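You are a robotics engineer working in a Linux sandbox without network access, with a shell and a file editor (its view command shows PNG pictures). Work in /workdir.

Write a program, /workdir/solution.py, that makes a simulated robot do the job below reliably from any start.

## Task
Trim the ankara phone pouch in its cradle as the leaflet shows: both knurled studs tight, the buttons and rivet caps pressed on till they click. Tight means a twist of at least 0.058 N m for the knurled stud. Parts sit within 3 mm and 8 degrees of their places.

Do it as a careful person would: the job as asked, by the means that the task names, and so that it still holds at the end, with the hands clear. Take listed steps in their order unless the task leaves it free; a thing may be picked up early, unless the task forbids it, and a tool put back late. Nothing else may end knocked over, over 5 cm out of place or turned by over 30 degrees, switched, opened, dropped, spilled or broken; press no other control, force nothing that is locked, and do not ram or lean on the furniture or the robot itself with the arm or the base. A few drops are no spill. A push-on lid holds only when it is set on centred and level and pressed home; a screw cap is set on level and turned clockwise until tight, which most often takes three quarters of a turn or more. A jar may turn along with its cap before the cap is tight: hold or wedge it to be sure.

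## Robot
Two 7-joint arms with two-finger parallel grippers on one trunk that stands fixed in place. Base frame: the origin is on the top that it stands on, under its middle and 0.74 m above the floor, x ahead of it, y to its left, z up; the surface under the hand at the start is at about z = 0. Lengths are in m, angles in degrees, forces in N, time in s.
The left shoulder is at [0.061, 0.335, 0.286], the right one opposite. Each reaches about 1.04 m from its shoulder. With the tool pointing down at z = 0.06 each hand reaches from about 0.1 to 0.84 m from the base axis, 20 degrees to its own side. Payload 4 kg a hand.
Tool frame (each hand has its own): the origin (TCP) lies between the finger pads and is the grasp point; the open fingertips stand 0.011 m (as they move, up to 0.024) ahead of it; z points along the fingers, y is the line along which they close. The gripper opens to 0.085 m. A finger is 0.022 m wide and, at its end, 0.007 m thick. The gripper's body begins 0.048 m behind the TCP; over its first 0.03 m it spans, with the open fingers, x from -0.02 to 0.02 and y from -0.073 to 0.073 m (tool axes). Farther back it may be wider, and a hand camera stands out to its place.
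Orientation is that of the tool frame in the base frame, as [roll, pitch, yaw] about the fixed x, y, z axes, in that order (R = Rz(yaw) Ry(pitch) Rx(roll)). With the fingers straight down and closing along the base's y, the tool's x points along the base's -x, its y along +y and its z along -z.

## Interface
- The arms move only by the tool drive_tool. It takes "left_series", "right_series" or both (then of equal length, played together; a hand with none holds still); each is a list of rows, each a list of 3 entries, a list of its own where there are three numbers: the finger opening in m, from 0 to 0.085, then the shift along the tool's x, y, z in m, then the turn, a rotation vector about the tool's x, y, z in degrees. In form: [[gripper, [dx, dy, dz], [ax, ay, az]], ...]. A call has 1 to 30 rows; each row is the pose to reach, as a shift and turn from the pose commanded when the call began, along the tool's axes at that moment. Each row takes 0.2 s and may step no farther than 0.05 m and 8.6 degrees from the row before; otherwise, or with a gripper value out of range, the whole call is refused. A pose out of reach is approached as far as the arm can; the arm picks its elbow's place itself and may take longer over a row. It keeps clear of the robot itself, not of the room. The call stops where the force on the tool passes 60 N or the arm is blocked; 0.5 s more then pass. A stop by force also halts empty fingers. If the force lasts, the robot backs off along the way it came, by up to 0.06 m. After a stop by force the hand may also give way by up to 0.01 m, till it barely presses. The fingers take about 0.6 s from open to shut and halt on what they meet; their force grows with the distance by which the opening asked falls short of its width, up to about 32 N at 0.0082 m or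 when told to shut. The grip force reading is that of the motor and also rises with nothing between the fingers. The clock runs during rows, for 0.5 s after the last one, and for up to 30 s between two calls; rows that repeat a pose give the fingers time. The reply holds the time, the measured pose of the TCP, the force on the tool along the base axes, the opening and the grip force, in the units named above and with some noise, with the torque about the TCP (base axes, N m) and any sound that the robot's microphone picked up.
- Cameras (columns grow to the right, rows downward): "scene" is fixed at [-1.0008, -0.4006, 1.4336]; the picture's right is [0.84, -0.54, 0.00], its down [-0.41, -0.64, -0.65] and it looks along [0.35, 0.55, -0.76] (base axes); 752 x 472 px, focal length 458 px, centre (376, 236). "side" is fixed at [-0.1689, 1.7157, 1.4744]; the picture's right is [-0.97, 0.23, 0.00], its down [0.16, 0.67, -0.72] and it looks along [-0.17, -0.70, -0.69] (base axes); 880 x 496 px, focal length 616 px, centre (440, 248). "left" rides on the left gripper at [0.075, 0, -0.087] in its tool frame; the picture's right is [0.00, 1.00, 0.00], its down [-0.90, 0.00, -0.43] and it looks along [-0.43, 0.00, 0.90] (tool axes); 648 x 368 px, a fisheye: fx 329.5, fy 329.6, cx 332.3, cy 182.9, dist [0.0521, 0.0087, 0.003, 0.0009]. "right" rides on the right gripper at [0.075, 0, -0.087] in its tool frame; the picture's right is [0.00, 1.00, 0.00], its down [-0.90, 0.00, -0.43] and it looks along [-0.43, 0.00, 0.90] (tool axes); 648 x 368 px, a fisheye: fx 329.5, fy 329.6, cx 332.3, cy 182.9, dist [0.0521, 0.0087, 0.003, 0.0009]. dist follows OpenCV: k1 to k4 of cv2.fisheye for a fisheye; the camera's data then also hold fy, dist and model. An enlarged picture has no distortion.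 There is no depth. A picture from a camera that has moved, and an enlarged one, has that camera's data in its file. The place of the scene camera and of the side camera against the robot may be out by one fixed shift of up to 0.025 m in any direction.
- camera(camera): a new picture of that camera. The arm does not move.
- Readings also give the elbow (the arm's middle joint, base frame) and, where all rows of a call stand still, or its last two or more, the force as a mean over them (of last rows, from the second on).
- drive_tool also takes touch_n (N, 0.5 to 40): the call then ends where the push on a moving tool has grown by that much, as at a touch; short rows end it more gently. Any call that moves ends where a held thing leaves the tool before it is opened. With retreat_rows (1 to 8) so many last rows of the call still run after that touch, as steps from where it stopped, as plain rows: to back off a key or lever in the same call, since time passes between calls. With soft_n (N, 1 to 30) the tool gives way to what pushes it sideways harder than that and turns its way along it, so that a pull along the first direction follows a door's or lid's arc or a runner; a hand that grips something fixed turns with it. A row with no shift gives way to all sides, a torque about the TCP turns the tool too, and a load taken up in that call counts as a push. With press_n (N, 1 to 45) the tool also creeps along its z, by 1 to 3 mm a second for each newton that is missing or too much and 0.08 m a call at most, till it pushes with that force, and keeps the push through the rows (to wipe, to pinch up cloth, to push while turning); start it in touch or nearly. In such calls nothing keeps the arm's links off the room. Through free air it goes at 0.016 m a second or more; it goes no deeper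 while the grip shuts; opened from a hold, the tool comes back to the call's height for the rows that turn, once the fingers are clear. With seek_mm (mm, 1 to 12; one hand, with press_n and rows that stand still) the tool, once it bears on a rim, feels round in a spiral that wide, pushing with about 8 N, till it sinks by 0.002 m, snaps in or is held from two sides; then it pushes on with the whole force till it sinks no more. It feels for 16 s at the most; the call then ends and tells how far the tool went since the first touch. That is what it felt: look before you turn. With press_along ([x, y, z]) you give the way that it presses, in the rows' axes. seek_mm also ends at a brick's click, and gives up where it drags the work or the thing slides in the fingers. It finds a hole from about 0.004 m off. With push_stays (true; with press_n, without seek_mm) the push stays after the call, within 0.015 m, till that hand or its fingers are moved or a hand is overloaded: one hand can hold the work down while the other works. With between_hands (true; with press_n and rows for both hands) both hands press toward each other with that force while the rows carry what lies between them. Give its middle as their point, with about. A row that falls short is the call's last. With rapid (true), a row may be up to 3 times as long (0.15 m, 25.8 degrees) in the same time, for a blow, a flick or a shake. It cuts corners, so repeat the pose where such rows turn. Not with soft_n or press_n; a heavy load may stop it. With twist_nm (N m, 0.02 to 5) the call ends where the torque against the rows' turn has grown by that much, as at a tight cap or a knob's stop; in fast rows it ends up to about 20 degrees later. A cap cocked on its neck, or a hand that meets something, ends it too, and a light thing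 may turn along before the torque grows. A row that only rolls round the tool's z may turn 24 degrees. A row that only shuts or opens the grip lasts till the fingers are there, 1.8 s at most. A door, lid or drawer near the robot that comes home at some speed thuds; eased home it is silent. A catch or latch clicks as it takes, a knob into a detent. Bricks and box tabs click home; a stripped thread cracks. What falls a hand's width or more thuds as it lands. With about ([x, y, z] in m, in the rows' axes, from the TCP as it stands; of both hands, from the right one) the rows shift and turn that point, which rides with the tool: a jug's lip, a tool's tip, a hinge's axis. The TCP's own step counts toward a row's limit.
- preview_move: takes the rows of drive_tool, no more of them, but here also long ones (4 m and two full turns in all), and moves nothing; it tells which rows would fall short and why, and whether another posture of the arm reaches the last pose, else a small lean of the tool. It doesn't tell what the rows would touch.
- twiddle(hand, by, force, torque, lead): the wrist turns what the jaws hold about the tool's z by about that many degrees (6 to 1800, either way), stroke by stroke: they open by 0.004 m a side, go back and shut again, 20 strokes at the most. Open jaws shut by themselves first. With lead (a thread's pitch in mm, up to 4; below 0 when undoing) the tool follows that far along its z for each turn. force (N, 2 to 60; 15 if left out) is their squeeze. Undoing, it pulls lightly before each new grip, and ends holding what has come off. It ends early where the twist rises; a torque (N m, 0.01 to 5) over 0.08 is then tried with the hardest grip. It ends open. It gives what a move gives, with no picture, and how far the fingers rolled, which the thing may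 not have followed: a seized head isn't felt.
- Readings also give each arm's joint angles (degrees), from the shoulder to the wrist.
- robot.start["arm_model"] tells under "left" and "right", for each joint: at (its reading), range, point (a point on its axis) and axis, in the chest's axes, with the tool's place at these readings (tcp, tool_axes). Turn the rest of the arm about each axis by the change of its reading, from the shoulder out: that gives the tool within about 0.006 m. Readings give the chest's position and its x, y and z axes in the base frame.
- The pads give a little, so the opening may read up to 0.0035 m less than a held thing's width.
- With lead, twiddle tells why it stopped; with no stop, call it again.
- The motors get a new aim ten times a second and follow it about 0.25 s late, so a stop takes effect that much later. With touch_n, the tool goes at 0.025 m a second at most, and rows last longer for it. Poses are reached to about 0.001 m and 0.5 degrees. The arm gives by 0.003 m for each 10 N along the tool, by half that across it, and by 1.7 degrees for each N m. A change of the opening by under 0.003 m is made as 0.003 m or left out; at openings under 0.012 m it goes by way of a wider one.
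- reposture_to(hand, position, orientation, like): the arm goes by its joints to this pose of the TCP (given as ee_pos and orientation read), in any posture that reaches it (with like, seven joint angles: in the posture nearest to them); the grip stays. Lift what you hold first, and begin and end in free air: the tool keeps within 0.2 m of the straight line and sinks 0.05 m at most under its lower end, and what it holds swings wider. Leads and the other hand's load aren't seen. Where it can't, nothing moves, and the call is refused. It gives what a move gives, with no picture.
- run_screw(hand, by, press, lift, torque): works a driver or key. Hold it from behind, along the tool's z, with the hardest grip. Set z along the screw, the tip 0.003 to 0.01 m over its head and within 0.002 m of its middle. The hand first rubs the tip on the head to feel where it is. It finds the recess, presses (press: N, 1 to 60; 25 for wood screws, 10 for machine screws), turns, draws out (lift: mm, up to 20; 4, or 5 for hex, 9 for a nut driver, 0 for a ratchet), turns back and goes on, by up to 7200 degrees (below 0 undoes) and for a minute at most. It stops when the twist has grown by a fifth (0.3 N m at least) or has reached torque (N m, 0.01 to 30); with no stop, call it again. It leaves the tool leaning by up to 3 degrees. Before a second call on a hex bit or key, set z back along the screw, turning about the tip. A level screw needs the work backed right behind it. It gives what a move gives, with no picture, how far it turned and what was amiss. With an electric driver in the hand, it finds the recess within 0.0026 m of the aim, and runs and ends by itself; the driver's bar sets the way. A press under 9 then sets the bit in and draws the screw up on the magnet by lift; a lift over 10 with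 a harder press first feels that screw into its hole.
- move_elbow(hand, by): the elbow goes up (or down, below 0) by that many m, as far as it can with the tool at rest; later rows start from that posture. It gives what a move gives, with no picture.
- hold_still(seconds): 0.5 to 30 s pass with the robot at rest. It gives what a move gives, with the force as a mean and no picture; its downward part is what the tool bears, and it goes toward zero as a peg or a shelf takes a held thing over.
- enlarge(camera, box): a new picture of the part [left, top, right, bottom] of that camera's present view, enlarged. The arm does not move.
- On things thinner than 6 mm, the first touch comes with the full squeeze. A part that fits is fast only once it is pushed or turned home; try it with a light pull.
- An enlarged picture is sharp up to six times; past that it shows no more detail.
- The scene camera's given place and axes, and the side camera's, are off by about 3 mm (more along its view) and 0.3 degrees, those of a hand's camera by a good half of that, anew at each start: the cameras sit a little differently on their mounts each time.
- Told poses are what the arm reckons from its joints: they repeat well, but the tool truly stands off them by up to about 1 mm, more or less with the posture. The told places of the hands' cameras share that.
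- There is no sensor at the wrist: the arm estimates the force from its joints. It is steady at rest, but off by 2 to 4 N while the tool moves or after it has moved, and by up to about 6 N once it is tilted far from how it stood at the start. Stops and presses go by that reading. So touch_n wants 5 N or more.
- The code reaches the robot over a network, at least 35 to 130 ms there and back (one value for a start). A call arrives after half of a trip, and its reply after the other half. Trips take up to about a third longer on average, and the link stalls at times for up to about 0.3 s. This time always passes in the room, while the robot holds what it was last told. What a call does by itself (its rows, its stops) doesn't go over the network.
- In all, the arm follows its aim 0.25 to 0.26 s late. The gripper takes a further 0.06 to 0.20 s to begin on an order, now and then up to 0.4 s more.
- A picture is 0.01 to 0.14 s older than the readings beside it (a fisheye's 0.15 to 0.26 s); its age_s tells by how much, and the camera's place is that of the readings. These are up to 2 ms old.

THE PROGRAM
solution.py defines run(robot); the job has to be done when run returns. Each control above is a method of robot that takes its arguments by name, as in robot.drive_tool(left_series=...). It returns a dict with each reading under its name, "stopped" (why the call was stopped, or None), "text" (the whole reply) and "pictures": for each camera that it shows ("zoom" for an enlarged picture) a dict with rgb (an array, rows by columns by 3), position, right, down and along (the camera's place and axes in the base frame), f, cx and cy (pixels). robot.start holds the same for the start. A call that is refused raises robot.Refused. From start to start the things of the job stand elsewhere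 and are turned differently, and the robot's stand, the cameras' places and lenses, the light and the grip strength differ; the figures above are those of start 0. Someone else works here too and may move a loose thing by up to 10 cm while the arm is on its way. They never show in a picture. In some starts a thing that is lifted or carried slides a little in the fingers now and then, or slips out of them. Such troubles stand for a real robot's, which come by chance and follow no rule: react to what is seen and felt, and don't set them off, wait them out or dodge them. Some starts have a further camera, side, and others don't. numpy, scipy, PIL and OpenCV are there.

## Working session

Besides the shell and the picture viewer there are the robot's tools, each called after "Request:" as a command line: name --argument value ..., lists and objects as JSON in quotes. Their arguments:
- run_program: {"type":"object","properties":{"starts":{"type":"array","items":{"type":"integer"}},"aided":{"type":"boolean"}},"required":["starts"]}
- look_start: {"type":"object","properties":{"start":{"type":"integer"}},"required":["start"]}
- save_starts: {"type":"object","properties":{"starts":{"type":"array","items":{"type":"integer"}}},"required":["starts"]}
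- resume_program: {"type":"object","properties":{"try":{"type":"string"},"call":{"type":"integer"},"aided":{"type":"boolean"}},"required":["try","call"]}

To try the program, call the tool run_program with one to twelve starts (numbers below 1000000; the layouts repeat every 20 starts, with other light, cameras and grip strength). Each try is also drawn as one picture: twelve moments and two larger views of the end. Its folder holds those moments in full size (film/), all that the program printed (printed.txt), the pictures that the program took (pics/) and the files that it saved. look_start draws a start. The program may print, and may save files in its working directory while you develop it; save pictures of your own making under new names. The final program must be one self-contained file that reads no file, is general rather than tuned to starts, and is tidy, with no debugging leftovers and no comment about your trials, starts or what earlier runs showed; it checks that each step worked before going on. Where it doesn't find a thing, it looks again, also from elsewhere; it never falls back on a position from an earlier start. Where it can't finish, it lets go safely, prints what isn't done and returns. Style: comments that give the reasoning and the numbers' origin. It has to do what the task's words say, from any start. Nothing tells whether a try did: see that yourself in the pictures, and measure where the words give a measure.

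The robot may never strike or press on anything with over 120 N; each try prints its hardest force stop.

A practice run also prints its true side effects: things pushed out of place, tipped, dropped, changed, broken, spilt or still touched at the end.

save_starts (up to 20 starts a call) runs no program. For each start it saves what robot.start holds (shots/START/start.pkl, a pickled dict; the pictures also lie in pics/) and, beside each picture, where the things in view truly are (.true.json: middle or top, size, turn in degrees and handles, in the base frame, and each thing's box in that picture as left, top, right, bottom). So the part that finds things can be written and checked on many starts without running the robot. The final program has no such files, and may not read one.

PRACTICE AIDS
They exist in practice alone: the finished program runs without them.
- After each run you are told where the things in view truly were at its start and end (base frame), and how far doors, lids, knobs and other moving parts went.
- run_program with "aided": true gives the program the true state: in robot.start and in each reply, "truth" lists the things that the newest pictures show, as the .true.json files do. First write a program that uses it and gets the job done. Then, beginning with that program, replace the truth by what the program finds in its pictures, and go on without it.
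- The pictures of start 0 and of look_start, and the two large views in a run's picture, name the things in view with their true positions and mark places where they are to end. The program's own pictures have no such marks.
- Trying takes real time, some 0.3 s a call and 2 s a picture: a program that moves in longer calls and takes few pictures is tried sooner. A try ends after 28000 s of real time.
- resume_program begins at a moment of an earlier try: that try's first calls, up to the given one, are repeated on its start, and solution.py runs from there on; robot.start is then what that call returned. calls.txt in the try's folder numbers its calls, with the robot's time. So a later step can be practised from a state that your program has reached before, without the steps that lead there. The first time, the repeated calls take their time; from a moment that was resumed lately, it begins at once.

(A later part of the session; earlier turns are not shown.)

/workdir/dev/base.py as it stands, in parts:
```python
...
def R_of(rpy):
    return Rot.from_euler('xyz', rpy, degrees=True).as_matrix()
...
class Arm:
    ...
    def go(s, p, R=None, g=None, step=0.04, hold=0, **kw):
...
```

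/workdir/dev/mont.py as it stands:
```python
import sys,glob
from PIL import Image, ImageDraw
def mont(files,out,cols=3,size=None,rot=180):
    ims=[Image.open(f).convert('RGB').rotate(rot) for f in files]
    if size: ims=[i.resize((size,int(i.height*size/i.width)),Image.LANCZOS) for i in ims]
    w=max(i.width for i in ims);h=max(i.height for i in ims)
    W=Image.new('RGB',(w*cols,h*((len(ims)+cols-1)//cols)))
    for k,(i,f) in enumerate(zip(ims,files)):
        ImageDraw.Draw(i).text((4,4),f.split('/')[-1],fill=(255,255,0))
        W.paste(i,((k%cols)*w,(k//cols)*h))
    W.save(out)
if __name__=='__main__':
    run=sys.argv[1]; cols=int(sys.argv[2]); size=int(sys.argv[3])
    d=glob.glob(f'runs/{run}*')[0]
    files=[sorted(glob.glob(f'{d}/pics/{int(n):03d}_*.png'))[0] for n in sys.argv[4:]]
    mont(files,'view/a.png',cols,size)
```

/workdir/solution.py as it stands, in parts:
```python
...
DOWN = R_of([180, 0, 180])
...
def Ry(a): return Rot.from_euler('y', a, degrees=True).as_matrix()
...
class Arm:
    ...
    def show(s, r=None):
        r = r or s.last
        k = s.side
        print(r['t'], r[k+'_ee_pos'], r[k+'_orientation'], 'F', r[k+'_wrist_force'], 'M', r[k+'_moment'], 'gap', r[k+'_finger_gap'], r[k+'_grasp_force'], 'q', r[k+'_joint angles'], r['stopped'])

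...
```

```bash
cd /workdir; cut -c1-200 runs/006_start0/printed.txt | sed 's/ q \[.*\]//' | head -32
```

```text
grip 115.5 [0.3364, 0.0967, 0.0584] [180.0, 0.1, -130.2] F [2.3, 0.5, -1.3] M [-0.24, 0.21, -0.04] gap 0.014 19.5 None
tw 185.4 [0.3364, 0.0957, 0.0561] [-179.9, 0.4, -140.3] F [0.3, 1.2, -0.5] M [-0.23, -0.09, -0.12] gap 0.022 0.0 None
     ['fingers rolled: 910.0', 'strokes: 6']
   TRUE [('knurle', [0.336, 0.095, 0.038], -28.0, 0), ('knurle', [0.499, 0.212, 0.006], 173.0, 0), ('stiffe', [0.302, 0.149, 0.025], -91.0, 0)]
grip 186.9 [0.3364, 0.0957, 0.0561] [-179.9, 0.4, -140.3] F [0.4, 1.3, -0.5] M [-0.23, -0.08, -0.11] gap 0.0136 19.3 None
tw 252.8 [0.3371, 0.0945, 0.0553] [-179.4, -0.5, -83.6] F [0.0, 1.6, -2.3] M [-0.25, 0.08, -0.06] gap 0.022 0.1 the twist at the wrist rose to the torqu
     ['fingers rolled: 692.0', 'strokes: 6', 'stopped: the twist at the wrist rose to the torque asked for']
   TRUE [('knurle', [0.336, 0.097, 0.037], -19.0, 0), ('knurle', [0.499, 0.212, 0.006], 173.0, 0), ('stiffe', [0.302, 0.151, 0.025], -91.0, 0)]
grip 254.3 [0.3371, 0.0944, 0.0553] [-179.5, -0.5, -83.7] F [0.0, 1.7, -2.1] M [-0.25, 0.05, -0.07] gap 0.014 18.8 None
tw 265.6 [0.3372, 0.094, 0.0553] [-179.5, -0.2, -97.7] F [1.9, 0.7, -2.2] M [0.06, 0.32, -0.01] gap 0.022 0.2 the twist at the wrist rose to the torque 
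     ['fingers rolled: 2.0', 'strokes: 2', 'stopped: the twist at the wrist rose to the torque asked for']
   TRUE [('knurle', [0.338, 0.098, 0.037], -31.0, 0), ('knurle', [0.499, 0.212, 0.006], 173.0, 0), ('stiffe', [0.302, 0.151, 0.025], -89.0, 0)]
grip 266.9 [0.3372, 0.094, 0.0553] [-179.5, -0.2, -97.7] F [2.0, 0.6, -2.1] M [0.07, 0.33, -0.05] gap 0.0136 19.8 None
tw 277.6 [0.3366, 0.0936, 0.0552] [-179.8, -0.2, -106.2] F [0.6, 0.3, 0.0] M [0.1, 0.12, -0.17] gap 0.022 0.0 the twist at the wrist rose to the torque 
     ['fingers rolled: 2.0', 'strokes: 2', 'stopped: the twist at the wrist rose to the torque asked for']
   TRUE [('knurle', [0.338, 0.098, 0.037], -39.0, 0), ('knurle', [0.499, 0.212, 0.006], 173.0, 0), ('stiffe', [0.302, 0.15, 0.025], -89.0, 0)]
grip 292.2 [0.2854, -0.0396, 0.0337] [-179.9, 0.2, 179.8] F [0.2, 1.2, -1.8] M [-0.13, 0.18, -0.05] gap 0.068 25.3 None
lift 292.9 [0.2854, -0.0396, 0.0634] [-179.9, 0.2, 179.8] F [0.8, 1.0, 0.3] M [-0.11, 0.11, -0.19] gap 0.068 25.5 None
set 297.7 [0.3011, 0.0966, 0.044] [-179.9, 0.2, 179.8] F [0.7, -0.3, 0.5] M [0.01, 0.14, 0.03] gap 0.068 25.3 stopped in row 9 (right hand): the force on 
     ["stopped in row 9 (right hand): the force on the tool changed by as much as was asked; the commanded pose now lies on the row's line, as far along as t"]
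   TRUE [('yellow', [0.303, 0.096, 0.03], -90.0, 2), ('stiffe', [0.302, 0.15, 0.024], -89.0, 0)]
grip 303.9 [0.286, -0.1152, 0.0414] [-179.9, 0.2, 179.8] F [0.5, -0.2, -0.3] M [0.08, 0.08, -0.09] gap 0.0268 32.2 None
lift 304.7 [0.2857, -0.1149, 0.0724] [-179.9, 0.2, 179.8] F [1.1, 1.2, -1.7] M [-0.22, 0.13, -0.23] gap 0.0268 32.1 None
set 310.0 [0.3015, 0.1128, 0.0569] [-179.9, 0.2, 179.8] F [-0.1, 1.3, -0.1] M [-0.28, -0.08, 0.0] gap 0.0268 32.1 stopped in row 10 (right hand): the forc
     ["stopped in row 10 (right hand): the force on the tool changed by as much as was asked; the commanded pose now lies on the row's line, as far along as "]
   TRUE [('large ', [0.302, 0.113, 0.038], -90.0, 1), ('stiffe', [0.302, 0.15, 0.025], -89.0, 0)]
press15 312.2 [0.3016, 0.1125, 0.0555] [179.8, 0.4, 179.7] F [0.1, -2.0, 14.7] M [-0.19, 0.1, 0.03] gap 0.0268 31.9 None
     ['heard: snap']
   TRUE [('large ', [0.303, 0.113, 0.037], -90.0, 0), ('stiffe', [0.302, 0.15, 0.024], -89.0, 0)]
press25 314.4 [0.3017, 0.113, 0.0553] [-180.0, 0.5, 179.7] F [-1.4, -4.5, 24.3] M [-0.37, 0.11, 0.01] gap 0.0268 31.7 None
   TRUE [('large ', [0.303, 0.113, 0.037], -90.0, 0), ('stiffe', [0.302, 0.151, 0.024], -89.0, 0)]
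press35 316.7 [0.3019, 0.1135, 0.0547] [-180.0, 0.4, 179.7] F [-2.4, -7.4, 34.6] M [-0.55, 0.24, -0.04] gap 0.0268 31.9 None
```

```bash
cd /workdir; sed -n 50,60p runs/006_start0/calls.txt; cat dev/base.py > solution.py; cat >> solution.py <<'EOF'

def run(robot):
    robot.start = robot.hold_still(seconds=0.5)
    A = Arm(robot,'right')
    def meas(a): return np.array(a.last[a.side+'_ee_pos'])
    def say(t,r):
        ex=[l[:70] for l in r['text'].split('\n') if not l.startswith(('left','right','chest','t:'))]
        print(t,r['t'],r['right_ee_pos'],r['right_orientation'],r['right_wrist_force'],r['right_moment'],r['right_finger_gap'],r['right_joint angles'][6],ex,end=' ')
        print([(t['centre'],t['yaw']) for t in r['truth'] if ('stud' in t['name'] and t['centre'][2]>0.02) or 'phone' in t['name']])
    def roll(a,g,dz=0,step=24,hold=0,**kw):
        n=max(1,math.ceil(abs(a)/step))
        rows=[[g,[0,0,dz*k/n],[0,0,a*k/n]] for k in range(1,n+1)]
        rows+=rows[-1:]*hold
        r=robot.drive_tool(right_series=rows,**kw);A.last=r;return r
    A.R=R_of([180,0,A.last['right_orientation'][2]])
    A.p=meas(A)
    A.go([0.3362,0.0970,0.0558],g=0.022)
    robot.camera(camera='right')
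    for k in range(5):
        back=150-A.last['right_joint angles'][6]
        while back>5:
            b=min(back,170); r=roll(-b,0.022); back-=b
        say('back',r)
        say('grip',roll(0,0.0))
        stop=False
        for j in range(2):
            r=roll(150,0.0,0.0007*150/360,step=12,twist_nm=0.04); say('turn',r)
            if r['stopped']: stop=True;break
        if stop: break
        roll(0,0.022)
    say('grip',roll(0,0.022))
    roll(-90,0.022)
    say('grip',roll(0,0.0))
    for k in range(24):
        r=roll(3 if k<12 else 8,0.0,hold=2); say('step',r)
        if 'heard' in r['text']: break
EOF
```

```text
50 112.5 s enlarge
51 113.5 s hold_still
52 114.3 s drive_tool
53 115.5 s drive_tool
54 185.4 s twiddle
55 185.5 s enlarge
56 186.9 s drive_tool
57 252.8 s twiddle
58 252.9 s enlarge
59 254.3 s drive_tool
60 265.6 s twiddle
```

Request:
resume_program --try "runs/006_start0" --call 55 --aided true

```text
start 0: the program ran to its end; ended at 228 s after 34 calls; force stops 0; side effects: trim loop1 is still touched; trim screw1 is still touched; picture: runs/007_start0/film.png
truly, at the start (base frame, m): dotted pocket band middle [0.377, 0.34, 0.019], turned -90.0 degrees; yellow closing tab middle [0.287, -0.041, 0.019], turned -90.0 degrees; strap loop middle [0.362, -0.024, 0.019], turned -90.0 degrees; strap loop middle [0.362, -0.119, 0.019], turned -90.0 degrees; knurled stud middle [0.439, 0.242, 0.015], turned -71.0 degrees; knurled stud middle [0.499, 0.212, 0.006], turned 173.0 degrees; rivet cap middle [0.407, 0.415, 0.021], turned -90.0 degrees; rivet cap middle [0.352, 0.415, 0.021], turned -90.0 degrees; large button middle [0.287, -0.115, 0.023], turned -90.0 degrees; green covered button middle [0.272, 0.36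, 0.022], turned -90.0 degrees; orange covered button middle [0.272, 0.415, 0.022], turned -90.0 degrees; white covered button middle [0.272, 0.305, 0.022], turned -90.0 degrees; stiffened phone pouch middle [0.302, 0.15, 0.025], turned -90.0 degrees; pouch work board middle [0.342, 0.15, 0.01], turned -90.0 degrees; pouch leaflet middle [0.624, 0.129, 0.133], turned -89.0 degrees; folded green pouch middle [0.26, 0.75, 0.009], turned -86.0 degrees
truly, at the end (base frame, m): dotted pocket band middle [0.377, 0.34, 0.019], turned -90.0 degrees; yellow closing tab middle [0.287, -0.041, 0.019], turned -90.0 degrees; strap loop middle [0.338, 0.093, 0.029], turned -90.0 degrees; strap loop middle [0.362, -0.119, 0.019], turned -90.0 degrees; knurled stud middle [0.337, 0.097, 0.038], turned 144.0 degrees; knurled stud middle [0.499, 0.212, 0.006], turned 173.0 degrees; rivet cap middle [0.407, 0.415, 0.021], turned -90.0 degrees; rivet cap middle [0.352, 0.415, 0.021], turned -90.0 degrees; large button middle [0.287, -0.115, 0.023], turned -90.0 degrees; green covered button middle [0.272, 0.36, 0.022], turned -90.0 degrees; orange covered button middle [0.272, 0.415, 0.022], turned -90.0 degrees; white covered button middle [0.272, 0.305, 0.022], turned -90.0 degrees; stiffened phone pouch middle [0.303, 0.15, 0.025], turned -91.0 degrees; pouch work board middle [0.342, 0.15, 0.01], turned -90.0 degrees; pouch leaflet middle [0.624, 0.129, 0.133], turned -89.0 degrees; folded green pouch middle [0.26, 0.75, 0.009], turned -86.0 degrees
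72.7 [] [([0.336, 0.096, 0.038], -114.0), ([0.302, 0.149, 0.025], -91.0)]
step 212.9 [0.3364, 0.0961, 0.0553] [179.9, 0.2, 175.5] [0.9, 0.4, -2.6] [-0.09, 0.04, -0.09] 0.0136 69.8 [] [([0.336, 0.096, 0.038], -117.0), ([0.302, 0.149, 0.025], -91.0)]
step 214.1 [0.3365, 0.0959, 0.0553] [179.8, 0.3, 172.4] [1.6, 1.2, -1.8] [-0.27, 0.26, -0.14] 0.0136 66.7 [] [([0.336, 0.096, 0.038], -120.0), ([0.302, 0.149, 0.025], -91.0)]
step 215.3 [0.3367, 0.0963, 0.0553] [179.9, 0.2, 164.4] [0.7, -0.2, -1.2] [0.08, 0.17, -0.09] 0.0136 59.1 [] [([0.336, 0.096, 0.038], -128.0), ([0.302, 0.15, 0.025], -91.0)]
step 216.4 [0.3366, 0.0962, 0.0553] [179.8, 0.2, 156.4] [1.3, 1.9, -0.3] [-0.23, 0.15, -0.06] 0.0136 51.6 [] [([0.336, 0.096, 0.038], -136.0), ([0.302, 0.15, 0.025], -91.0)]
step 217.6 [0.3366, 0.0961, 0.0553] [179.8, 0.2, 148.4] [1.0, 1.3, -1.7] [-0.2, 0.16, -0.1] 0.0136 44.3 [] [([0.336, 0.096, 0.038], -144.0), ([0.302, 0.15, 0.025], -91.0)]
step 218.7 [0.3364, 0.0963, 0.0554] [179.7, 0.2, 140.4] [1.3, 0.9, -1.3] [-0.18, 0.16, 0.0] 0.0136 36.5 [] [([0.336, 0.096, 0.038], -152.0), ([0.302, 0.15, 0.025], -91.0)]
step 219.9 [0.3364, 0.0961, 0.0553] [179.8, 0.2, 132.5] [1.1, 0.5, -2.7] [-0.1, 0.07, -0.17] 0.0136 29.5 [] [([0.336, 0.096, 0.038], -160.0), ([0.302, 0.15, 0.025], -91.0)]
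step 221.1 [0.3366, 0.0966, 0.0552] [179.8, 0.1, 124.4] [0.8, 1.8, -0.9] [-0.33, 0.11, -0.12] 0.0136 22.2 [] [([0.337, 0.097, 0.038], -168.0), ([0.302, 0.15, 0.025], -91.0)]
step 222.2 [0.3365, 0.0964, 0.0552] [179.7, 0.1, 116.4] [1.1, 1.0, -2.0] [-0.24, 0.1, -0.16] 0.0136 14.5 [] [([0.337, 0.097, 0.038], -176.0), ([0.302, 0.15, 0.025], -91.0)]
step 223.4 [0.3363, 0.0963, 0.0552] [179.7, 0.1, 108.4] [1.8, 0.4, -3.2] [-0.15, 0.24, -0.06] 0.0136 7.3 [] [([0.336, 0.097, 0.038], 176.0), ([0.302, 0.15, 0.025], -91.0)]
step 224.5 [0.3362, 0.0963, 0.0552] [179.7, 0.0, 100.4] [1.7, 1.3, -1.5] [-0.25, 0.2, -0.11] 0.0136 0.2 [] [([0.336, 0.097, 0.038], 168.0), ([0.302, 0.15, 0.025], -91.0)]
step 225.7 [0.3363, 0.0959, 0.0553] [179.7, -0.2, 92.5] [-0.6, -0.4, -1.7] [0.17, -0.02, -0.07] 0.0136 -6.9 [] [([0.337, 0.096, 0.038], 160.0), ([0.302, 0.15, 0.025], -91.0)]
step 226.8 [0.3362, 0.0958, 0.0553] [179.7, -0.1, 84.4] [-0.8, 1.1, -1.2] [-0.2, -0.03, 0.01] 0.0136 -14.5 [] [([0.337, 0.096, 0.038], 152.0), ([0.302, 0.15, 0.025], -91.0)]
step 228.0 [0.3368, 0.096, 0.0553] [179.8, -0.4, 76.5] [0.1, 0.9, 0.2] [-0.22, 0.01, -0.16] 0.0136 -21.4 [] [([0.337, 0.097, 0.038], 144.0), ([0.303, 0.15, 0.025], -91.0)]
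```

```bash
cd /workdir; cut -c1-250 runs/007_start0/printed.txt | head -24
```

```text
back 193.2 [0.3366, 0.0966, 0.0557] [179.7, 0.6, 175.1] [-0.3, 0.2, -1.5] [0.11, 0.01, -0.09] 0.022 69.1 [] [([0.336, 0.096, 0.038], -27.0), ([0.301, 0.15, 0.025], -91.0)]
grip 194.4 [0.3365, 0.0967, 0.056] [179.7, 0.7, 175.1] [-0.4, 0.8, -1.2] [0.04, -0.07, -0.06] 0.0136 69.1 [] [([0.336, 0.097, 0.038], -27.0), ([0.301, 0.15, 0.025], -91.0)]
turn 196.2 [0.3365, 0.0962, 0.0558] [179.8, -0.1, 118.4] [0.0, 0.4, -1.7] [0.02, 0.01, -0.14] 0.0136 17.7 ['stopped in row 7 (right hand): the torque grew by the amount asked; th'] [([0.336, 0.097, 0.038], -84.0), ([0.302, 0.15, 0.025], -90.0)]
grip 197.2 [0.3365, 0.0962, 0.0558] [179.8, -0.1, 118.4] [0.0, 0.4, -1.8] [-0.02, 0.04, -0.16] 0.0216 17.7 [] [([0.336, 0.097, 0.038], -84.0), ([0.302, 0.15, 0.025], -90.0)]
grip 200.2 [0.3363, 0.0961, 0.0554] [-180.0, 0.2, -151.4] [1.4, -1.2, -1.0] [0.08, 0.17, -0.06] 0.0136 101.3 [] [([0.336, 0.096, 0.038], -84.0), ([0.302, 0.149, 0.025], -91.0)]
step 201.4 [0.3364, 0.0963, 0.0554] [179.9, 0.2, -154.7] [1.1, 1.4, -0.7] [-0.03, 0.18, -0.18] 0.0136 97.9 [] [([0.336, 0.096, 0.038], -87.0), ([0.302, 0.149, 0.025], -91.0)]
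step 202.5 [0.3364, 0.0962, 0.0554] [179.9, 0.2, -157.5] [0.7, 1.0, -0.6] [-0.13, 0.23, -0.25] 0.0136 95.2 [] [([0.336, 0.096, 0.038], -90.0), ([0.302, 0.149, 0.025], -91.0)]
step 203.7 [0.3364, 0.0962, 0.0554] [179.9, 0.2, -160.6] [1.2, 1.1, -1.4] [-0.01, 0.15, -0.02] 0.0136 92.3 [] [([0.336, 0.096, 0.038], -93.0), ([0.302, 0.149, 0.025], -91.0)]
step 204.8 [0.3364, 0.0962, 0.0554] [179.9, 0.2, -163.5] [1.1, 2.5, -1.2] [-0.32, 0.12, -0.16] 0.0136 89.6 [] [([0.336, 0.096, 0.038], -96.0), ([0.302, 0.149, 0.025], -91.0)]
step 206.0 [0.3364, 0.0962, 0.0553] [179.9, 0.2, -166.7] [1.0, 1.8, -0.5] [-0.23, 0.02, -0.15] 0.0136 86.6 [] [([0.336, 0.096, 0.038], -99.0), ([0.302, 0.149, 0.025], -91.0)]
step 207.2 [0.3364, 0.0961, 0.0553] [179.9, 0.2, -169.5] [1.2, 0.7, -0.9] [-0.16, 0.17, -0.1] 0.0136 84.1 [] [([0.336, 0.096, 0.038], -102.0), ([0.302, 0.149, 0.025], -91.0)]
step 208.3 [0.3365, 0.0961, 0.0553] [179.9, 0.2, -172.7] [0.4, 1.9, -1.7] [-0.36, 0.03, -0.07] 0.0136 81.1 [] [([0.336, 0.096, 0.038], -105.0), ([0.302, 0.149, 0.025], -91.0)]
step 209.5 [0.3365, 0.0962, 0.0553] [179.9, 0.2, -175.4] [1.0, 0.6, -1.9] [-0.01, 0.19, -0.08] 0.0136 78.2 [] [([0.336, 0.096, 0.038], -108.0), ([0.302, 0.149, 0.025], -91.0)]
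step 210.6 [0.3365, 0.0961, 0.0553] [179.9, 0.2, -178.6] [1.1, 1.2, -1.0] [-0.11, -0.06, -0.23] 0.0136 75.2 [] [([0.336, 0.096, 0.038], -111.0), ([0.302, 0.149, 0.025], -91.0)]
step 211.8 [0.3364, 0.0961, 0.0553] [179.9, 0.2, 178.7] [0.9, 0.6, -2.6] [-0.11, 0.07, -0.18] 0.0136 72.7 [] [([0.336, 0.096, 0.038], -114.0), ([0.302, 0.149, 0.025], -91.0)]
step 212.9 [0.3364, 0.0961, 0.0553] [179.9, 0.2, 175.5] [0.9, 0.4, -2.6] [-0.09, 0.04, -0.09] 0.0136 69.8 [] [([0.336, 0.096, 0.038], -117.0), ([0.302, 0.149, 0.025], -91.0)]
step 214.1 [0.3365, 0.0959, 0.0553] [179.8, 0.3, 172.4] [1.6, 1.2, -1.8] [-0.27, 0.26, -0.14] 0.0136 66.7 [] [([0.336, 0.096, 0.038], -120.0), ([0.302, 0.149, 0.025], -91.0)]
step 215.3 [0.3367, 0.0963, 0.0553] [179.9, 0.2, 164.4] [0.7, -0.2, -1.2] [0.08, 0.17, -0.09] 0.0136 59.1 [] [([0.336, 0.096, 0.038], -128.0), ([0.302, 0.15, 0.025], -91.0)]
step 216.4 [0.3366, 0.0962, 0.0553] [179.8, 0.2, 156.4] [1.3, 1.9, -0.3] [-0.23, 0.15, -0.06] 0.0136 51.6 [] [([0.336, 0.096, 0.038], -136.0), ([0.302, 0.15, 0.025], -91.0)]
step 217.6 [0.3366, 0.0961, 0.0553] [179.8, 0.2, 148.4] [1.0, 1.3, -1.7] [-0.2, 0.16, -0.1] 0.0136 44.3 [] [([0.336, 0.096, 0.038], -144.0), ([0.302, 0.15, 0.025], -91.0)]
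step 218.7 [0.3364, 0.0963, 0.0554] [179.7, 0.2, 140.4] [1.3, 0.9, -1.3] [-0.18, 0.16, 0.0] 0.0136 36.5 [] [([0.336, 0.096, 0.038], -152.0), ([0.302, 0.15, 0.025], -91.0)]
step 219.9 [0.3364, 0.0961, 0.0553] [179.8, 0.2, 132.5] [1.1, 0.5, -2.7] [-0.1, 0.07, -0.17] 0.0136 29.5 [] [([0.336, 0.096, 0.038], -160.0), ([0.302, 0.15, 0.025], -91.0)]
step 221.1 [0.3366, 0.0966, 0.0552] [179.8, 0.1, 124.4] [0.8, 1.8, -0.9] [-0.33, 0.11, -0.12] 0.0136 22.2 [] [([0.337, 0.097, 0.038], -168.0), ([0.302, 0.15, 0.025], -91.0)]
step 222.2 [0.3365, 0.0964, 0.0552] [179.7, 0.1, 116.4] [1.1, 1.0, -2.0] [-0.24, 0.1, -0.16] 0.0136 14.5 [] [([0.337, 0.097, 0.038], -176.0), ([0.302, 0.15, 0.025], -91.0)]
```

```bash
cd /workdir; tail -2 runs/007_start0/calls.txt; python3 - <<'EOF'
s=open('solution.py').read()
i=s.index("    A.go([0.3362,0.0970")
s=s[:i]+'''    roll(0,0.022)
    A.go([0.3368,0.0968,0.0592],g=0.022)
    robot.camera(camera='right')
    roll(-150,0.022); say('grip',roll(0,0.0)); say('turn',roll(250,0.0,step=24))
    roll(0,0.022); roll(-250,0.022); say('grip',roll(0,0.0)); say('turn',roll(150,0.0,step=24))
    def truth(): 
        r=robot.enlarge(camera='right',box=[280,190,388,298]); print('   ->',[(t['centre'],t['yaw']) for t in r['truth'] if ('stud' in t['name'] and t['centre'][2]>0.02) or 'phone' in t['name']])
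    for tq in [0.07,0.07,0.07,0.1,0.14]:
        roll(0,0.012)
        r=robot.twiddle(hand='right',by=360,force=20,torque=tq,lead=0.7); say(f'tw {tq}',r); A.last=r; truth()
    roll(-100,0.022)
    say('grip',roll(0,0.0))
    for k in range(20):
        r=roll(4 if k<10 else 10,0.0,hold=2); say('step',r)
        if 'heard' in r['text']: break
    roll(0,0.022); truth()
'''
open('solution.py','w').write(s)
EOF
```

```text
88 226.8 s drive_tool
89 228.0 s drive_tool
```

Request:
resume_program --try "runs/007_start0" --call 89 --aided true

```text
start 0: the program ran to its end; ended at 339 s after 50 calls; force stops 0; side effects: none; picture: runs/008_start0/film.png
truly, at the start (base frame, m): dotted pocket band middle [0.377, 0.34, 0.019], turned -90.0 degrees; yellow closing tab middle [0.287, -0.041, 0.019], turned -90.0 degrees; strap loop middle [0.362, -0.024, 0.019], turned -90.0 degrees; strap loop middle [0.362, -0.119, 0.019], turned -90.0 degrees; knurled stud middle [0.439, 0.242, 0.015], turned -71.0 degrees; knurled stud middle [0.499, 0.212, 0.006], turned 173.0 degrees; rivet cap middle [0.407, 0.415, 0.021], turned -90.0 degrees; rivet cap middle [0.352, 0.415, 0.021], turned -90.0 degrees; large button middle [0.287, -0.115, 0.023], turned -90.0 degrees; green covered button middle [0.272, 0.36, 0.022], turned -90.0 degrees; orange covered button middle [0.272, 0.415, 0.022], turned -90.0 degrees; white covered button middle [0.272, 0.305, 0.022], turned -90.0 degrees; stiffened phone pouch middle [0.302, 0.15, 0.025], turned -90.0 degrees; pouch work board middle [0.342, 0.15, 0.01], turned -90.0 degrees; pouch leaflet middle [0.624, 0.129, 0.133], turned -89.0 degrees; folded green pouch middle [0.26, 0.75, 0.009], turned -86.0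 degrees
truly, at the end (base frame, m): dotted pocket band middle [0.377, 0.34, 0.019], turned -90.0 degrees; yellow closing tab middle [0.287, -0.041, 0.019], turned -90.0 degrees; strap loop middle [0.337, 0.093, 0.029], turned -90.0 degrees; strap loop middle [0.362, -0.119, 0.019], turned -90.0 degrees; knurled stud middle [0.336, 0.097, 0.037], turned -53.0 degrees; knurled stud middle [0.499, 0.212, 0.006], turned 173.0 degrees; rivet cap middle [0.407, 0.415, 0.021], turned -90.0 degrees; rivet cap middle [0.352, 0.415, 0.021], turned -90.0 degrees; large button middle [0.287, -0.115, 0.023], turned -90.0 degrees; green covered button middle [0.272, 0.36, 0.022], turned -90.0 degrees; orange covered button middle [0.272, 0.415, 0.022], turned -90.0 degrees; white covered button middle [0.272, 0.305, 0.022], turned -90.0 degrees; stiffened phone pouch middle [0.302, 0.15, 0.025], turned -91.0 degrees; pouch work board middle [0.342, 0.15, 0.01], turned -90.0 degrees; pouch leaflet middle [0.624, 0.129, 0.133], turned -89.0 degrees; folded green pouch middle [0.26, 0.75, 0.009], turned -86.0 degrees
2, 0.0965, 0.0586] [179.5, -0.1, 52.2] [-0.9, 0.3, -1.0] [0.03, 0.01, -0.14] 0.0144 -22.0 [] [([0.337, 0.097, 0.037], -50.0), ([0.303, 0.15, 0.025], -91.0)]
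step 323.9 [0.3359, 0.0967, 0.0585] [179.3, 0.0, 48.2] [-1.1, -0.7, -1.8] [-0.05, 0.31, -0.04] 0.0148 -25.2 [] [([0.337, 0.097, 0.037], -51.0), ([0.302, 0.15, 0.025], -91.0)]
step 325.1 [0.3364, 0.0967, 0.0585] [179.5, -0.3, 44.0] [1.5, 0.2, -1.5] [0.05, 0.38, -0.14] 0.0148 -28.5 [] [([0.337, 0.097, 0.037], -51.0), ([0.303, 0.15, 0.025], -91.0)]
step 326.2 [0.3358, 0.0968, 0.0585] [179.3, -0.3, 40.2] [-0.3, 1.4, -1.2] [-0.13, 0.05, -0.08] 0.0148 -31.8 [] [([0.336, 0.097, 0.037], -51.0), ([0.302, 0.15, 0.025], -91.0)]
step 327.4 [0.3366, 0.0965, 0.0585] [179.4, -0.3, 30.1] [0.6, -0.3, -1.4] [-0.03, -0.03, -0.12] 0.0148 -39.4 [] [([0.337, 0.096, 0.037], -51.0), ([0.303, 0.15, 0.025], -90.0)]
step 328.6 [0.3364, 0.0966, 0.0584] [179.9, -0.7, 20.1] [1.1, 1.9, 0.1] [-0.2, 0.12, -0.24] 0.014 -47.2 [] [([0.337, 0.096, 0.037], -51.0), ([0.302, 0.15, 0.025], -91.0)]
step 329.7 [0.3361, 0.0968, 0.0584] [179.6, -0.7, 10.3] [-0.7, -0.3, -2.0] [0.04, -0.04, -0.05] 0.0144 -55.1 [] [([0.336, 0.096, 0.037], -52.0), ([0.302, 0.15, 0.025], -91.0)]
step 330.9 [0.3362, 0.0967, 0.0584] [179.7, -0.6, 0.3] [0.7, 0.2, 0.7] [-0.08, 0.17, -0.07] 0.0148 -62.7 [] [([0.336, 0.096, 0.037], -52.0), ([0.302, 0.15, 0.025], -91.0)]
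step 332.0 [0.3363, 0.0966, 0.0583] [179.8, -0.5, -9.7] [0.8, 0.3, -1.1] [-0.01, 0.08, -0.02] 0.0148 -70.4 [] [([0.336, 0.096, 0.037], -53.0), ([0.302, 0.15, 0.025], -91.0)]
step 333.2 [0.3358, 0.0965, 0.0583] [-179.9, -1.0, -20.2] [2.1, 0.3, 0.1] [0.09, 0.3, -0.18] 0.0144 -79.0 [] [([0.336, 0.096, 0.037], -53.0), ([0.302, 0.15, 0.025], -91.0)]
step 334.3 [0.3363, 0.0972, 0.0583] [-179.9, -1.0, -30.1] [1.4, 0.3, -2.1] [-0.11, 0.33, -0.05] 0.014 -86.6 [] [([0.336, 0.097, 0.037], -53.0), ([0.302, 0.151, 0.025], -91.0)]
step 335.5 [0.3362, 0.0967, 0.0583] [-179.9, -0.9, -39.9] [0.5, -0.4, -1.2] [0.1, 0.11, -0.04] 0.0144 -94.1 [] [([0.336, 0.097, 0.037], -53.0), ([0.302, 0.151, 0.025], -91.0)]
step 336.7 [0.336, 0.0964, 0.0582] [-179.6, -0.8, -49.8] [0.4, 2.2, -2.0] [-0.28, -0.01, -0.04] 0.0148 -101.8 [] [([0.336, 0.097, 0.037], -53.0), ([0.302, 0.151, 0.025], -91.0)]
step 337.8 [0.3364, 0.0963, 0.0582] [-179.6, -0.8, -59.8] [-0.5, 2.4, -1.6] [-0.25, 0.19, -0.09] 0.0148 -110.6 [] [([0.336, 0.097, 0.037], -53.0), ([0.302, 0.15, 0.025], -91.0)]
   -> [([0.336, 0.097, 0.037], -53.0), ([0.302, 0.15, 0.025], -91.0)]
```

```bash
cd /workdir; cut -c1-290 runs/008_start0/printed.txt | head -22
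```

```text
grip 235.4 [0.3365, 0.097, 0.0597] [-179.7, 0.3, -133.6] [0.1, 1.6, -1.8] [-0.23, 0.02, -0.05] 0.0148 117.9 [] [([0.337, 0.097, 0.038], 144.0), ([0.302, 0.15, 0.025], -91.0)]
turn 239.3 [0.3366, 0.0971, 0.0598] [-179.5, -0.1, -23.6] [0.4, 0.0, -2.1] [-0.04, -0.02, -0.12] 0.014 -38.2 [] [([0.337, 0.097, 0.038], -94.0), ([0.302, 0.151, 0.025], -91.0)]
grip 245.3 [0.3368, 0.0971, 0.0601] [179.9, 0.5, -133.7] [1.4, 0.2, -1.0] [0.03, 0.13, -0.13] 0.0148 129.4 [] [([0.337, 0.097, 0.038], -94.0), ([0.303, 0.15, 0.025], -91.0)]
turn 247.9 [0.3367, 0.0968, 0.0599] [179.6, -0.5, 76.3] [1.5, 0.3, -2.4] [-0.05, 0.07, -0.12] 0.0148 38.9 [] [([0.337, 0.097, 0.038], 116.0), ([0.303, 0.15, 0.025], -91.0)]
tw 0.07 264.7 [0.3359, 0.0966, 0.0593] [179.9, -0.5, -1.6] [1.5, 0.1, -1.5] [0.07, 0.23, -0.1] 0.0232 -30.0 ['fingers rolled: 121.0', 'strokes: 3', 'stopped: the twist at the wrist rose to the torque asked for'] [([0.337, 0.097, 0.037], -24.0), ([0.301, 0.149, 0.025], -90.0)]
   -> [([0.337, 0.097, 0.037], -24.0), ([0.301, 0.149, 0.025], -90.0)]
tw 0.07 276.1 [0.3363, 0.0966, 0.0593] [-180.0, -0.6, -7.1] [0.4, 1.7, -0.8] [-0.22, 0.13, -0.13] 0.022 -35.0 ['fingers rolled: 2.0', 'strokes: 2', 'stopped: the twist at the wrist rose to the torque asked for'] [([0.337, 0.097, 0.037], -29.0), ([0.301, 0.149, 0.025], -89.0)]
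   -> [([0.337, 0.097, 0.037], -29.0), ([0.301, 0.149, 0.025], -89.0)]
tw 0.07 288.2 [0.3362, 0.0966, 0.059] [-180.0, -0.7, -12.0] [0.7, 1.5, -2.2] [-0.13, 0.12, -0.12] 0.022 -39.7 ['fingers rolled: 2.0', 'strokes: 2', 'stopped: the twist at the wrist rose to the torque asked for'] [([0.336, 0.097, 0.037], -34.0), ([0.301, 0.149, 0.025], -90.0)]
   -> [([0.336, 0.097, 0.037], -34.0), ([0.301, 0.149, 0.025], -90.0)]
tw 0.1 300.0 [0.3364, 0.0966, 0.0588] [-180.0, -0.8, -15.0] [0.1, 1.6, -1.7] [-0.2, 0.06, -0.17] 0.022 -42.7 ['fingers rolled: 1.0', 'strokes: 2', 'stopped: the twist at the wrist rose to the torque asked for'] [([0.336, 0.097, 0.037], -36.0), ([0.301, 0.15, 0.025], -90.0)]
   -> [([0.336, 0.097, 0.037], -36.0), ([0.301, 0.15, 0.025], -90.0)]
tw 0.14 311.7 [0.3364, 0.0965, 0.0585] [180.0, -0.8, -19.9] [1.2, 0.2, -2.5] [-0.1, 0.2, -0.1] 0.022 -47.2 ['fingers rolled: 2.0', 'strokes: 2', 'stopped: the twist at the wrist rose to the torque asked for'] [([0.336, 0.097, 0.037], -40.0), ([0.301, 0.15, 0.025], -90.0)]
   -> [([0.336, 0.097, 0.037], -40.0), ([0.301, 0.15, 0.025], -90.0)]
grip 314.6 [0.3361, 0.0965, 0.0589] [179.0, 0.0, 80.0] [0.5, 1.8, -0.4] [-0.31, 0.02, -0.12] 0.0144 -0.4 [] [([0.337, 0.097, 0.037], -40.0), ([0.301, 0.149, 0.025], -90.0)]
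step 315.8 [0.3363, 0.0973, 0.0588] [179.2, 0.1, 76.0] [0.4, 0.3, 0.2] [-0.1, 0.08, -0.17] 0.014 -3.4 [] [([0.337, 0.098, 0.037], -40.0), ([0.301, 0.15, 0.025], -89.0)]
step 317.0 [0.3368, 0.0962, 0.0589] [179.3, 0.2, 71.9] [0.4, 0.4, 0.8] [-0.18, 0.03, -0.11] 0.014 -6.4 [] [([0.337, 0.096, 0.037], -41.0), ([0.303, 0.15, 0.025], -90.0)]
step 318.1 [0.3361, 0.0964, 0.0587] [179.4, -0.3, 68.3] [-0.6, 1.6, -1.2] [-0.02, 0.25, 0.03] 0.014 -9.3 [] [([0.337, 0.097, 0.037], -42.0), ([0.302, 0.15, 0.025], -91.0)]
step 319.3 [0.336, 0.0963, 0.0587] [179.3, -0.2, 64.3] [-1.4, 0.7, -1.1] [-0.05, -0.07, -0.05] 0.014 -12.6 [] [([0.337, 0.097, 0.037], -44.0), ([0.302, 0.15, 0.025], -91.0)]
step 320.4 [0.3357, 0.0966, 0.0587] [179.4, 0.0, 60.2] [-1.2, -1.4, -0.8] [0.13, -0.02, 0.04] 0.0144 -15.7 [] [([0.336, 0.097, 0.037], -48.0), ([0.302, 0.15, 0.025], -91.0)]
step 321.6 [0.3361, 0.0966, 0.0586] [179.3, -0.2, 56.2] [-0.7, 1.5, -1.2] [-0.14, 0.27, 0.08] 0.0144 -19.1 [] [([0.337, 0.097, 0.037], -50.0), ([0.302, 0.15, 0.025], -91.0)]
step 322.8 [0.3362, 0.0965, 0.0586] [179.5, -0.1, 52.2] [-0.9, 0.3, -1.0] [0.03, 0.01, -0.14] 0.0144 -22.0 [] [([0.337, 0.097, 0.037], -50.0), ([0.303, 0.15, 0.025], -91.0)]
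```

```bash
cd /workdir
tail -1 runs/008_start0/calls.txt; python3 - <<'EOF'
s=open('solution.py').read()
i=s.index("    roll(0,0.022)\n    A.go([0.3368")
s=s[:i]+'''    def truth(): 
        r=robot.enlarge(camera='right',box=[280,190,388,298]); print('   ->',[(t['centre'],t['yaw']) for t in r['truth'] if ('stud' in t['name'] and t['centre'][2]>0.02) or 'phone' in t['name']])
    roll(-200,0.022)
    for tq in [0.2,0.3,0.6]:
        roll(0,0.012)
        r=robot.twiddle(hand='right',by=90,force=20,torque=tq,lead=0.7); say(f'tw {tq}',r); A.last=r; truth()
    A.R=R_of([180,0,A.last['right_orientation'][2]]); A.p=meas(A)
    A.go(A.p+[0,0,0.08]); A.go([0.35,-0.15,0.2])
    robot.start=A.last
    A=Arm(robot,'left')
    def tip(w): return 0.011+math.sqrt(.0575**2-(w/2-.0055)**2)-.044
    def zoom(a, c, w):
        h=min(w/2,368-c[1],c[1])
        return robot.enlarge(camera=a.side, box=[c[0]-w/2,c[1]-h,c[0]+w/2,c[1]+h])
    def sync(a): a.p=meas(a)
    def meas(a): return np.array(a.last[a.side+'_ee_pos'])
    def say(t,r): 
        print(t,end=' ');A.show(r)
        ex=[l[:50] for l in r['text'].split('\\n') if not l.startswith(('left','right','chest','t:'))]
        if ex: print('    ',ex)
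    def tr(r,*names): print('   TRUE',[(t['name'][:6],t['centre'],t['yaw'],t['tilt']) for t in r['truth'] if any(n in t['name'] for n in names)])
    def at(p,R,w): return np.array(p)-R[:,2]*tip(w)
    def put(src,dst,w,lean,zg,name,press):
        R=Ry(lean)@DOWN
        say('hover',A.go(at([src[0],src[1],0.06],R,w),R,w+0.012))
        tr(zoom(A,(332,183),130 if press else 260),name)
        A.go(at([src[0],src[1],0.017+zg],R,w))
        say('grip',A.go(A.p,g=0.0 if press else w-0.006,hold=2))
        A.go(A.p+[0,0,0.03]); tr(zoom(A,(332,235),108 if press else 300),name)
        A.go(at([dst[0],dst[1],0.047+zg],R,w)); A.go(at([dst[0],dst[1],dst[2]+0.009+zg],R,w))
        r=A.go(A.p+[0,0,-0.011],touch_n=6,step=0.001); say('set',r); sync(A)
        tr(zoom(A,(332,235),130 if press else 300),name)
        if press:
            r=A.go(A.p,hold=9,press_n=35,press_along=list(map(float,A.R.T@[0,0,-1]))); say('press',r); sync(A)
            tr(zoom(A,(332,235),130),name)
        A.go(A.p,g=w+0.005,hold=1); A.go(A.p+[0,0,0.04]); tr(zoom(A,(332,183),200),name,'phone')
    A.go([0.36,0.42,0.15],DOWN)
    put((0.272,0.415),(0.3022,0.1592,0.027),0.021,14,0.002,'orange',True)
    put((0.377,0.340),(0.3028,0.2082,0.027),0.048,4,0.0,'band',False)
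    put((0.407,0.415),(0.3368,0.2078,0.031),0.014,0,0.001,'rivet',True)
    put((0.352,0.415),(0.2688,0.2086,0.031),0.014,8,0.0015,'rivet',True)
    for t,lean in [([0.222,0.355,0.04],l) for l in (10,14,18)]:
        r=robot.preview_move(left_series=A.rows(np.array(t),Ry(lean)@DOWN,0.05,n=1))
        print(t,lean,r['text'][:500], list(r))
'''
open('solution.py','w').write(s)
EOF
```

```text
139 338.8 s enlarge
```

Request:
resume_program --try "runs/008_start0" --call 139 --aided true

```text
start 0: the program ran to its end; ended at 444 s after 75 calls; force stops 0; side effects: none; picture: runs/009_start0/film.png
truly, at the start (base frame, m): dotted pocket band middle [0.377, 0.34, 0.019], turned -90.0 degrees; yellow closing tab middle [0.287, -0.041, 0.019], turned -90.0 degrees; strap loop middle [0.362, -0.024, 0.019], turned -90.0 degrees; strap loop middle [0.362, -0.119, 0.019], turned -90.0 degrees; knurled stud middle [0.439, 0.242, 0.015], turned -71.0 degrees; knurled stud middle [0.499, 0.212, 0.006], turned 173.0 degrees; rivet cap middle [0.407, 0.415, 0.021], turned -90.0 degrees; rivet cap middle [0.352, 0.415, 0.021], turned -90.0 degrees; large button middle [0.287, -0.115, 0.023], turned -90.0 degrees; green covered button middle [0.272, 0.36, 0.022], turned -90.0 degrees; orange covered button middle [0.272, 0.415, 0.022], turned -90.0 degrees; white covered button middle [0.272, 0.305, 0.022], turned -90.0 degrees; stiffened phone pouch middle [0.302, 0.15, 0.025], turned -90.0 degrees; pouch work board middle [0.342, 0.15, 0.01], turned -90.0 degrees; pouch leaflet middle [0.624, 0.129, 0.133], turned -89.0 degrees; folded green pouch middle [0.26, 0.75, 0.009], turned -86.0 degrees
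truly, at the end (base frame, m): dotted pocket band middle [0.303, 0.209, 0.029], turned -91.0 degrees; yellow closing tab middle [0.287, -0.041, 0.019], turned -90.0 degrees; strap loop middle [0.337, 0.093, 0.029], turned -90.0 degrees; strap loop middle [0.362, -0.119, 0.019], turned -90.0 degrees; knurled stud middle [0.337, 0.097, 0.037], turned -55.0 degrees; knurled stud middle [0.499, 0.212, 0.006], turned 173.0 degrees; rivet cap middle [0.338, 0.208, 0.037], turned -90.0 degrees; rivet cap middle [0.269, 0.209, 0.037], turned -91.0 degrees; large button middle [0.287, -0.115, 0.023], turned -90.0 degrees; green covered button middle [0.272, 0.36, 0.022], turned -90.0 degrees; orange covered button middle [0.303, 0.159, 0.033], turned -93.0 degrees; white covered button middle [0.272, 0.305, 0.022], turned -90.0 degrees; stiffened phone pouch middle [0.303, 0.15, 0.025], turned -91.0 degrees; pouch work board middle [0.342, 0.15, 0.01], turned -90.0 degrees; pouch leaflet middle [0.624, 0.129, 0.133], turned -89.0 degrees
('rivet ', [0.338, 0.208, 0.04], -90.0, 0), ('rivet ', [0.352, 0.415, 0.021], -90.0, 0)]
press 425.2 [0.3375, 0.2082, 0.0552] [-179.9, 0.0, -180.0] F [-2.5, -0.3, 33.5] M [-0.01, 0.38, -0.01] gap 0.014 31.8 q [58.2, 33.9, 47.8, 133.5, -50.6, 32.5, -150.1] None
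   TRUE [('rivet ', [0.338, 0.208, 0.036], -90.0, 0), ('rivet ', [0.352, 0.415, 0.021], -90.0, 0)]
   TRUE [('rivet ', [0.338, 0.208, 0.037], -90.0, 0), ('rivet ', [0.352, 0.415, 0.021], -90.0, 0), ('stiffe', [0.303, 0.151, 0.025], -91.0, 0)]
hover 430.2 [0.3546, 0.4164, 0.0735] [-179.9, -8.0, 179.8] F [1.5, -1.1, 1.8] M [0.16, 0.02, -0.02] gap 0.026 0.1 q [22.5, 36.6, 52.6, 124.7, -36.4, 45.2, -124.8] None
   TRUE [('rivet ', [0.338, 0.208, 0.037], -90.0, 0), ('rivet ', [0.352, 0.415, 0.021], -90.0, 0)]
grip 433.2 [0.3546, 0.4153, 0.0345] [180.0, -7.8, -179.9] F [0.3, 0.0, 9.7] M [-0.15, 0.07, -0.02] gap 0.014 29.2 q [18.4, 41.3, 46.7, 126.3, -43.4, 39.3, -120.0] None
   TRUE [('rivet ', [0.338, 0.208, 0.037], -90.0, 0), ('rivet ', [0.352, 0.415, 0.049], -90.0, 1)]
set 438.5 [0.2722, 0.2093, 0.0564] [180.0, -7.9, -179.9] F [0.7, 0.2, 4.0] M [-0.12, -0.06, 0.12] gap 0.014 29.1 q [61.5, 33.4, 49.8, 137.3, -47.1, 38.1, -153.0] stopped in row 3 (left hand): the force on the tool changed by as much as was asked; the commanded pose now lies on the row's line, as far along as the tool got
     ['stopped in row 3 (left hand): the force on the too']
   TRUE [('rivet ', [0.338, 0.208, 0.037], -90.0, 0), ('rivet ', [0.27, 0.209, 0.043], -90.0, 1)]
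press 441.2 [0.2723, 0.2092, 0.056] [-179.9, -7.6, -179.9] F [-3.0, 1.4, 36.2] M [0.02, -0.24, 0.11] gap 0.014 29.1 q [61.3, 33.2, 49.5, 137.7, -47.6, 37.5, -152.5] None
   TRUE [('rivet ', [0.338, 0.208, 0.037], -90.0, 0), ('rivet ', [0.27, 0.209, 0.043], -90.0, 0)]
   TRUE [('rivet ', [0.338, 0.208, 0.037], -90.0, 0), ('rivet ', [0.269, 0.209, 0.037], -91.0, 0), ('stiffe', [0.303, 0.15, 0.025], -91.0, 0)]
[0.222, 0.355, 0.04] 10 left hand would fall short: row 1 (row 1: joint 4, 7 at its end (1 is at the shoulder); short by 0.063 m and 0.0 degrees; no clear posture reaches the last pose from here; it does with the tool turned by [-15.0, 0.0, 3.0] degrees about the base axes) ['stopped', 'text', 'left hand would fall short', 'truth', 'pictures']
[0.222, 0.355, 0.04] 14 every row is in reach ['stopped', 'text', 'every row is in reach', 'truth', 'pictures']
[0.222, 0.355, 0.04] 18 every row is in reach ['stopped', 'text', 'every row is in reach', 'truth', 'pictures']
```

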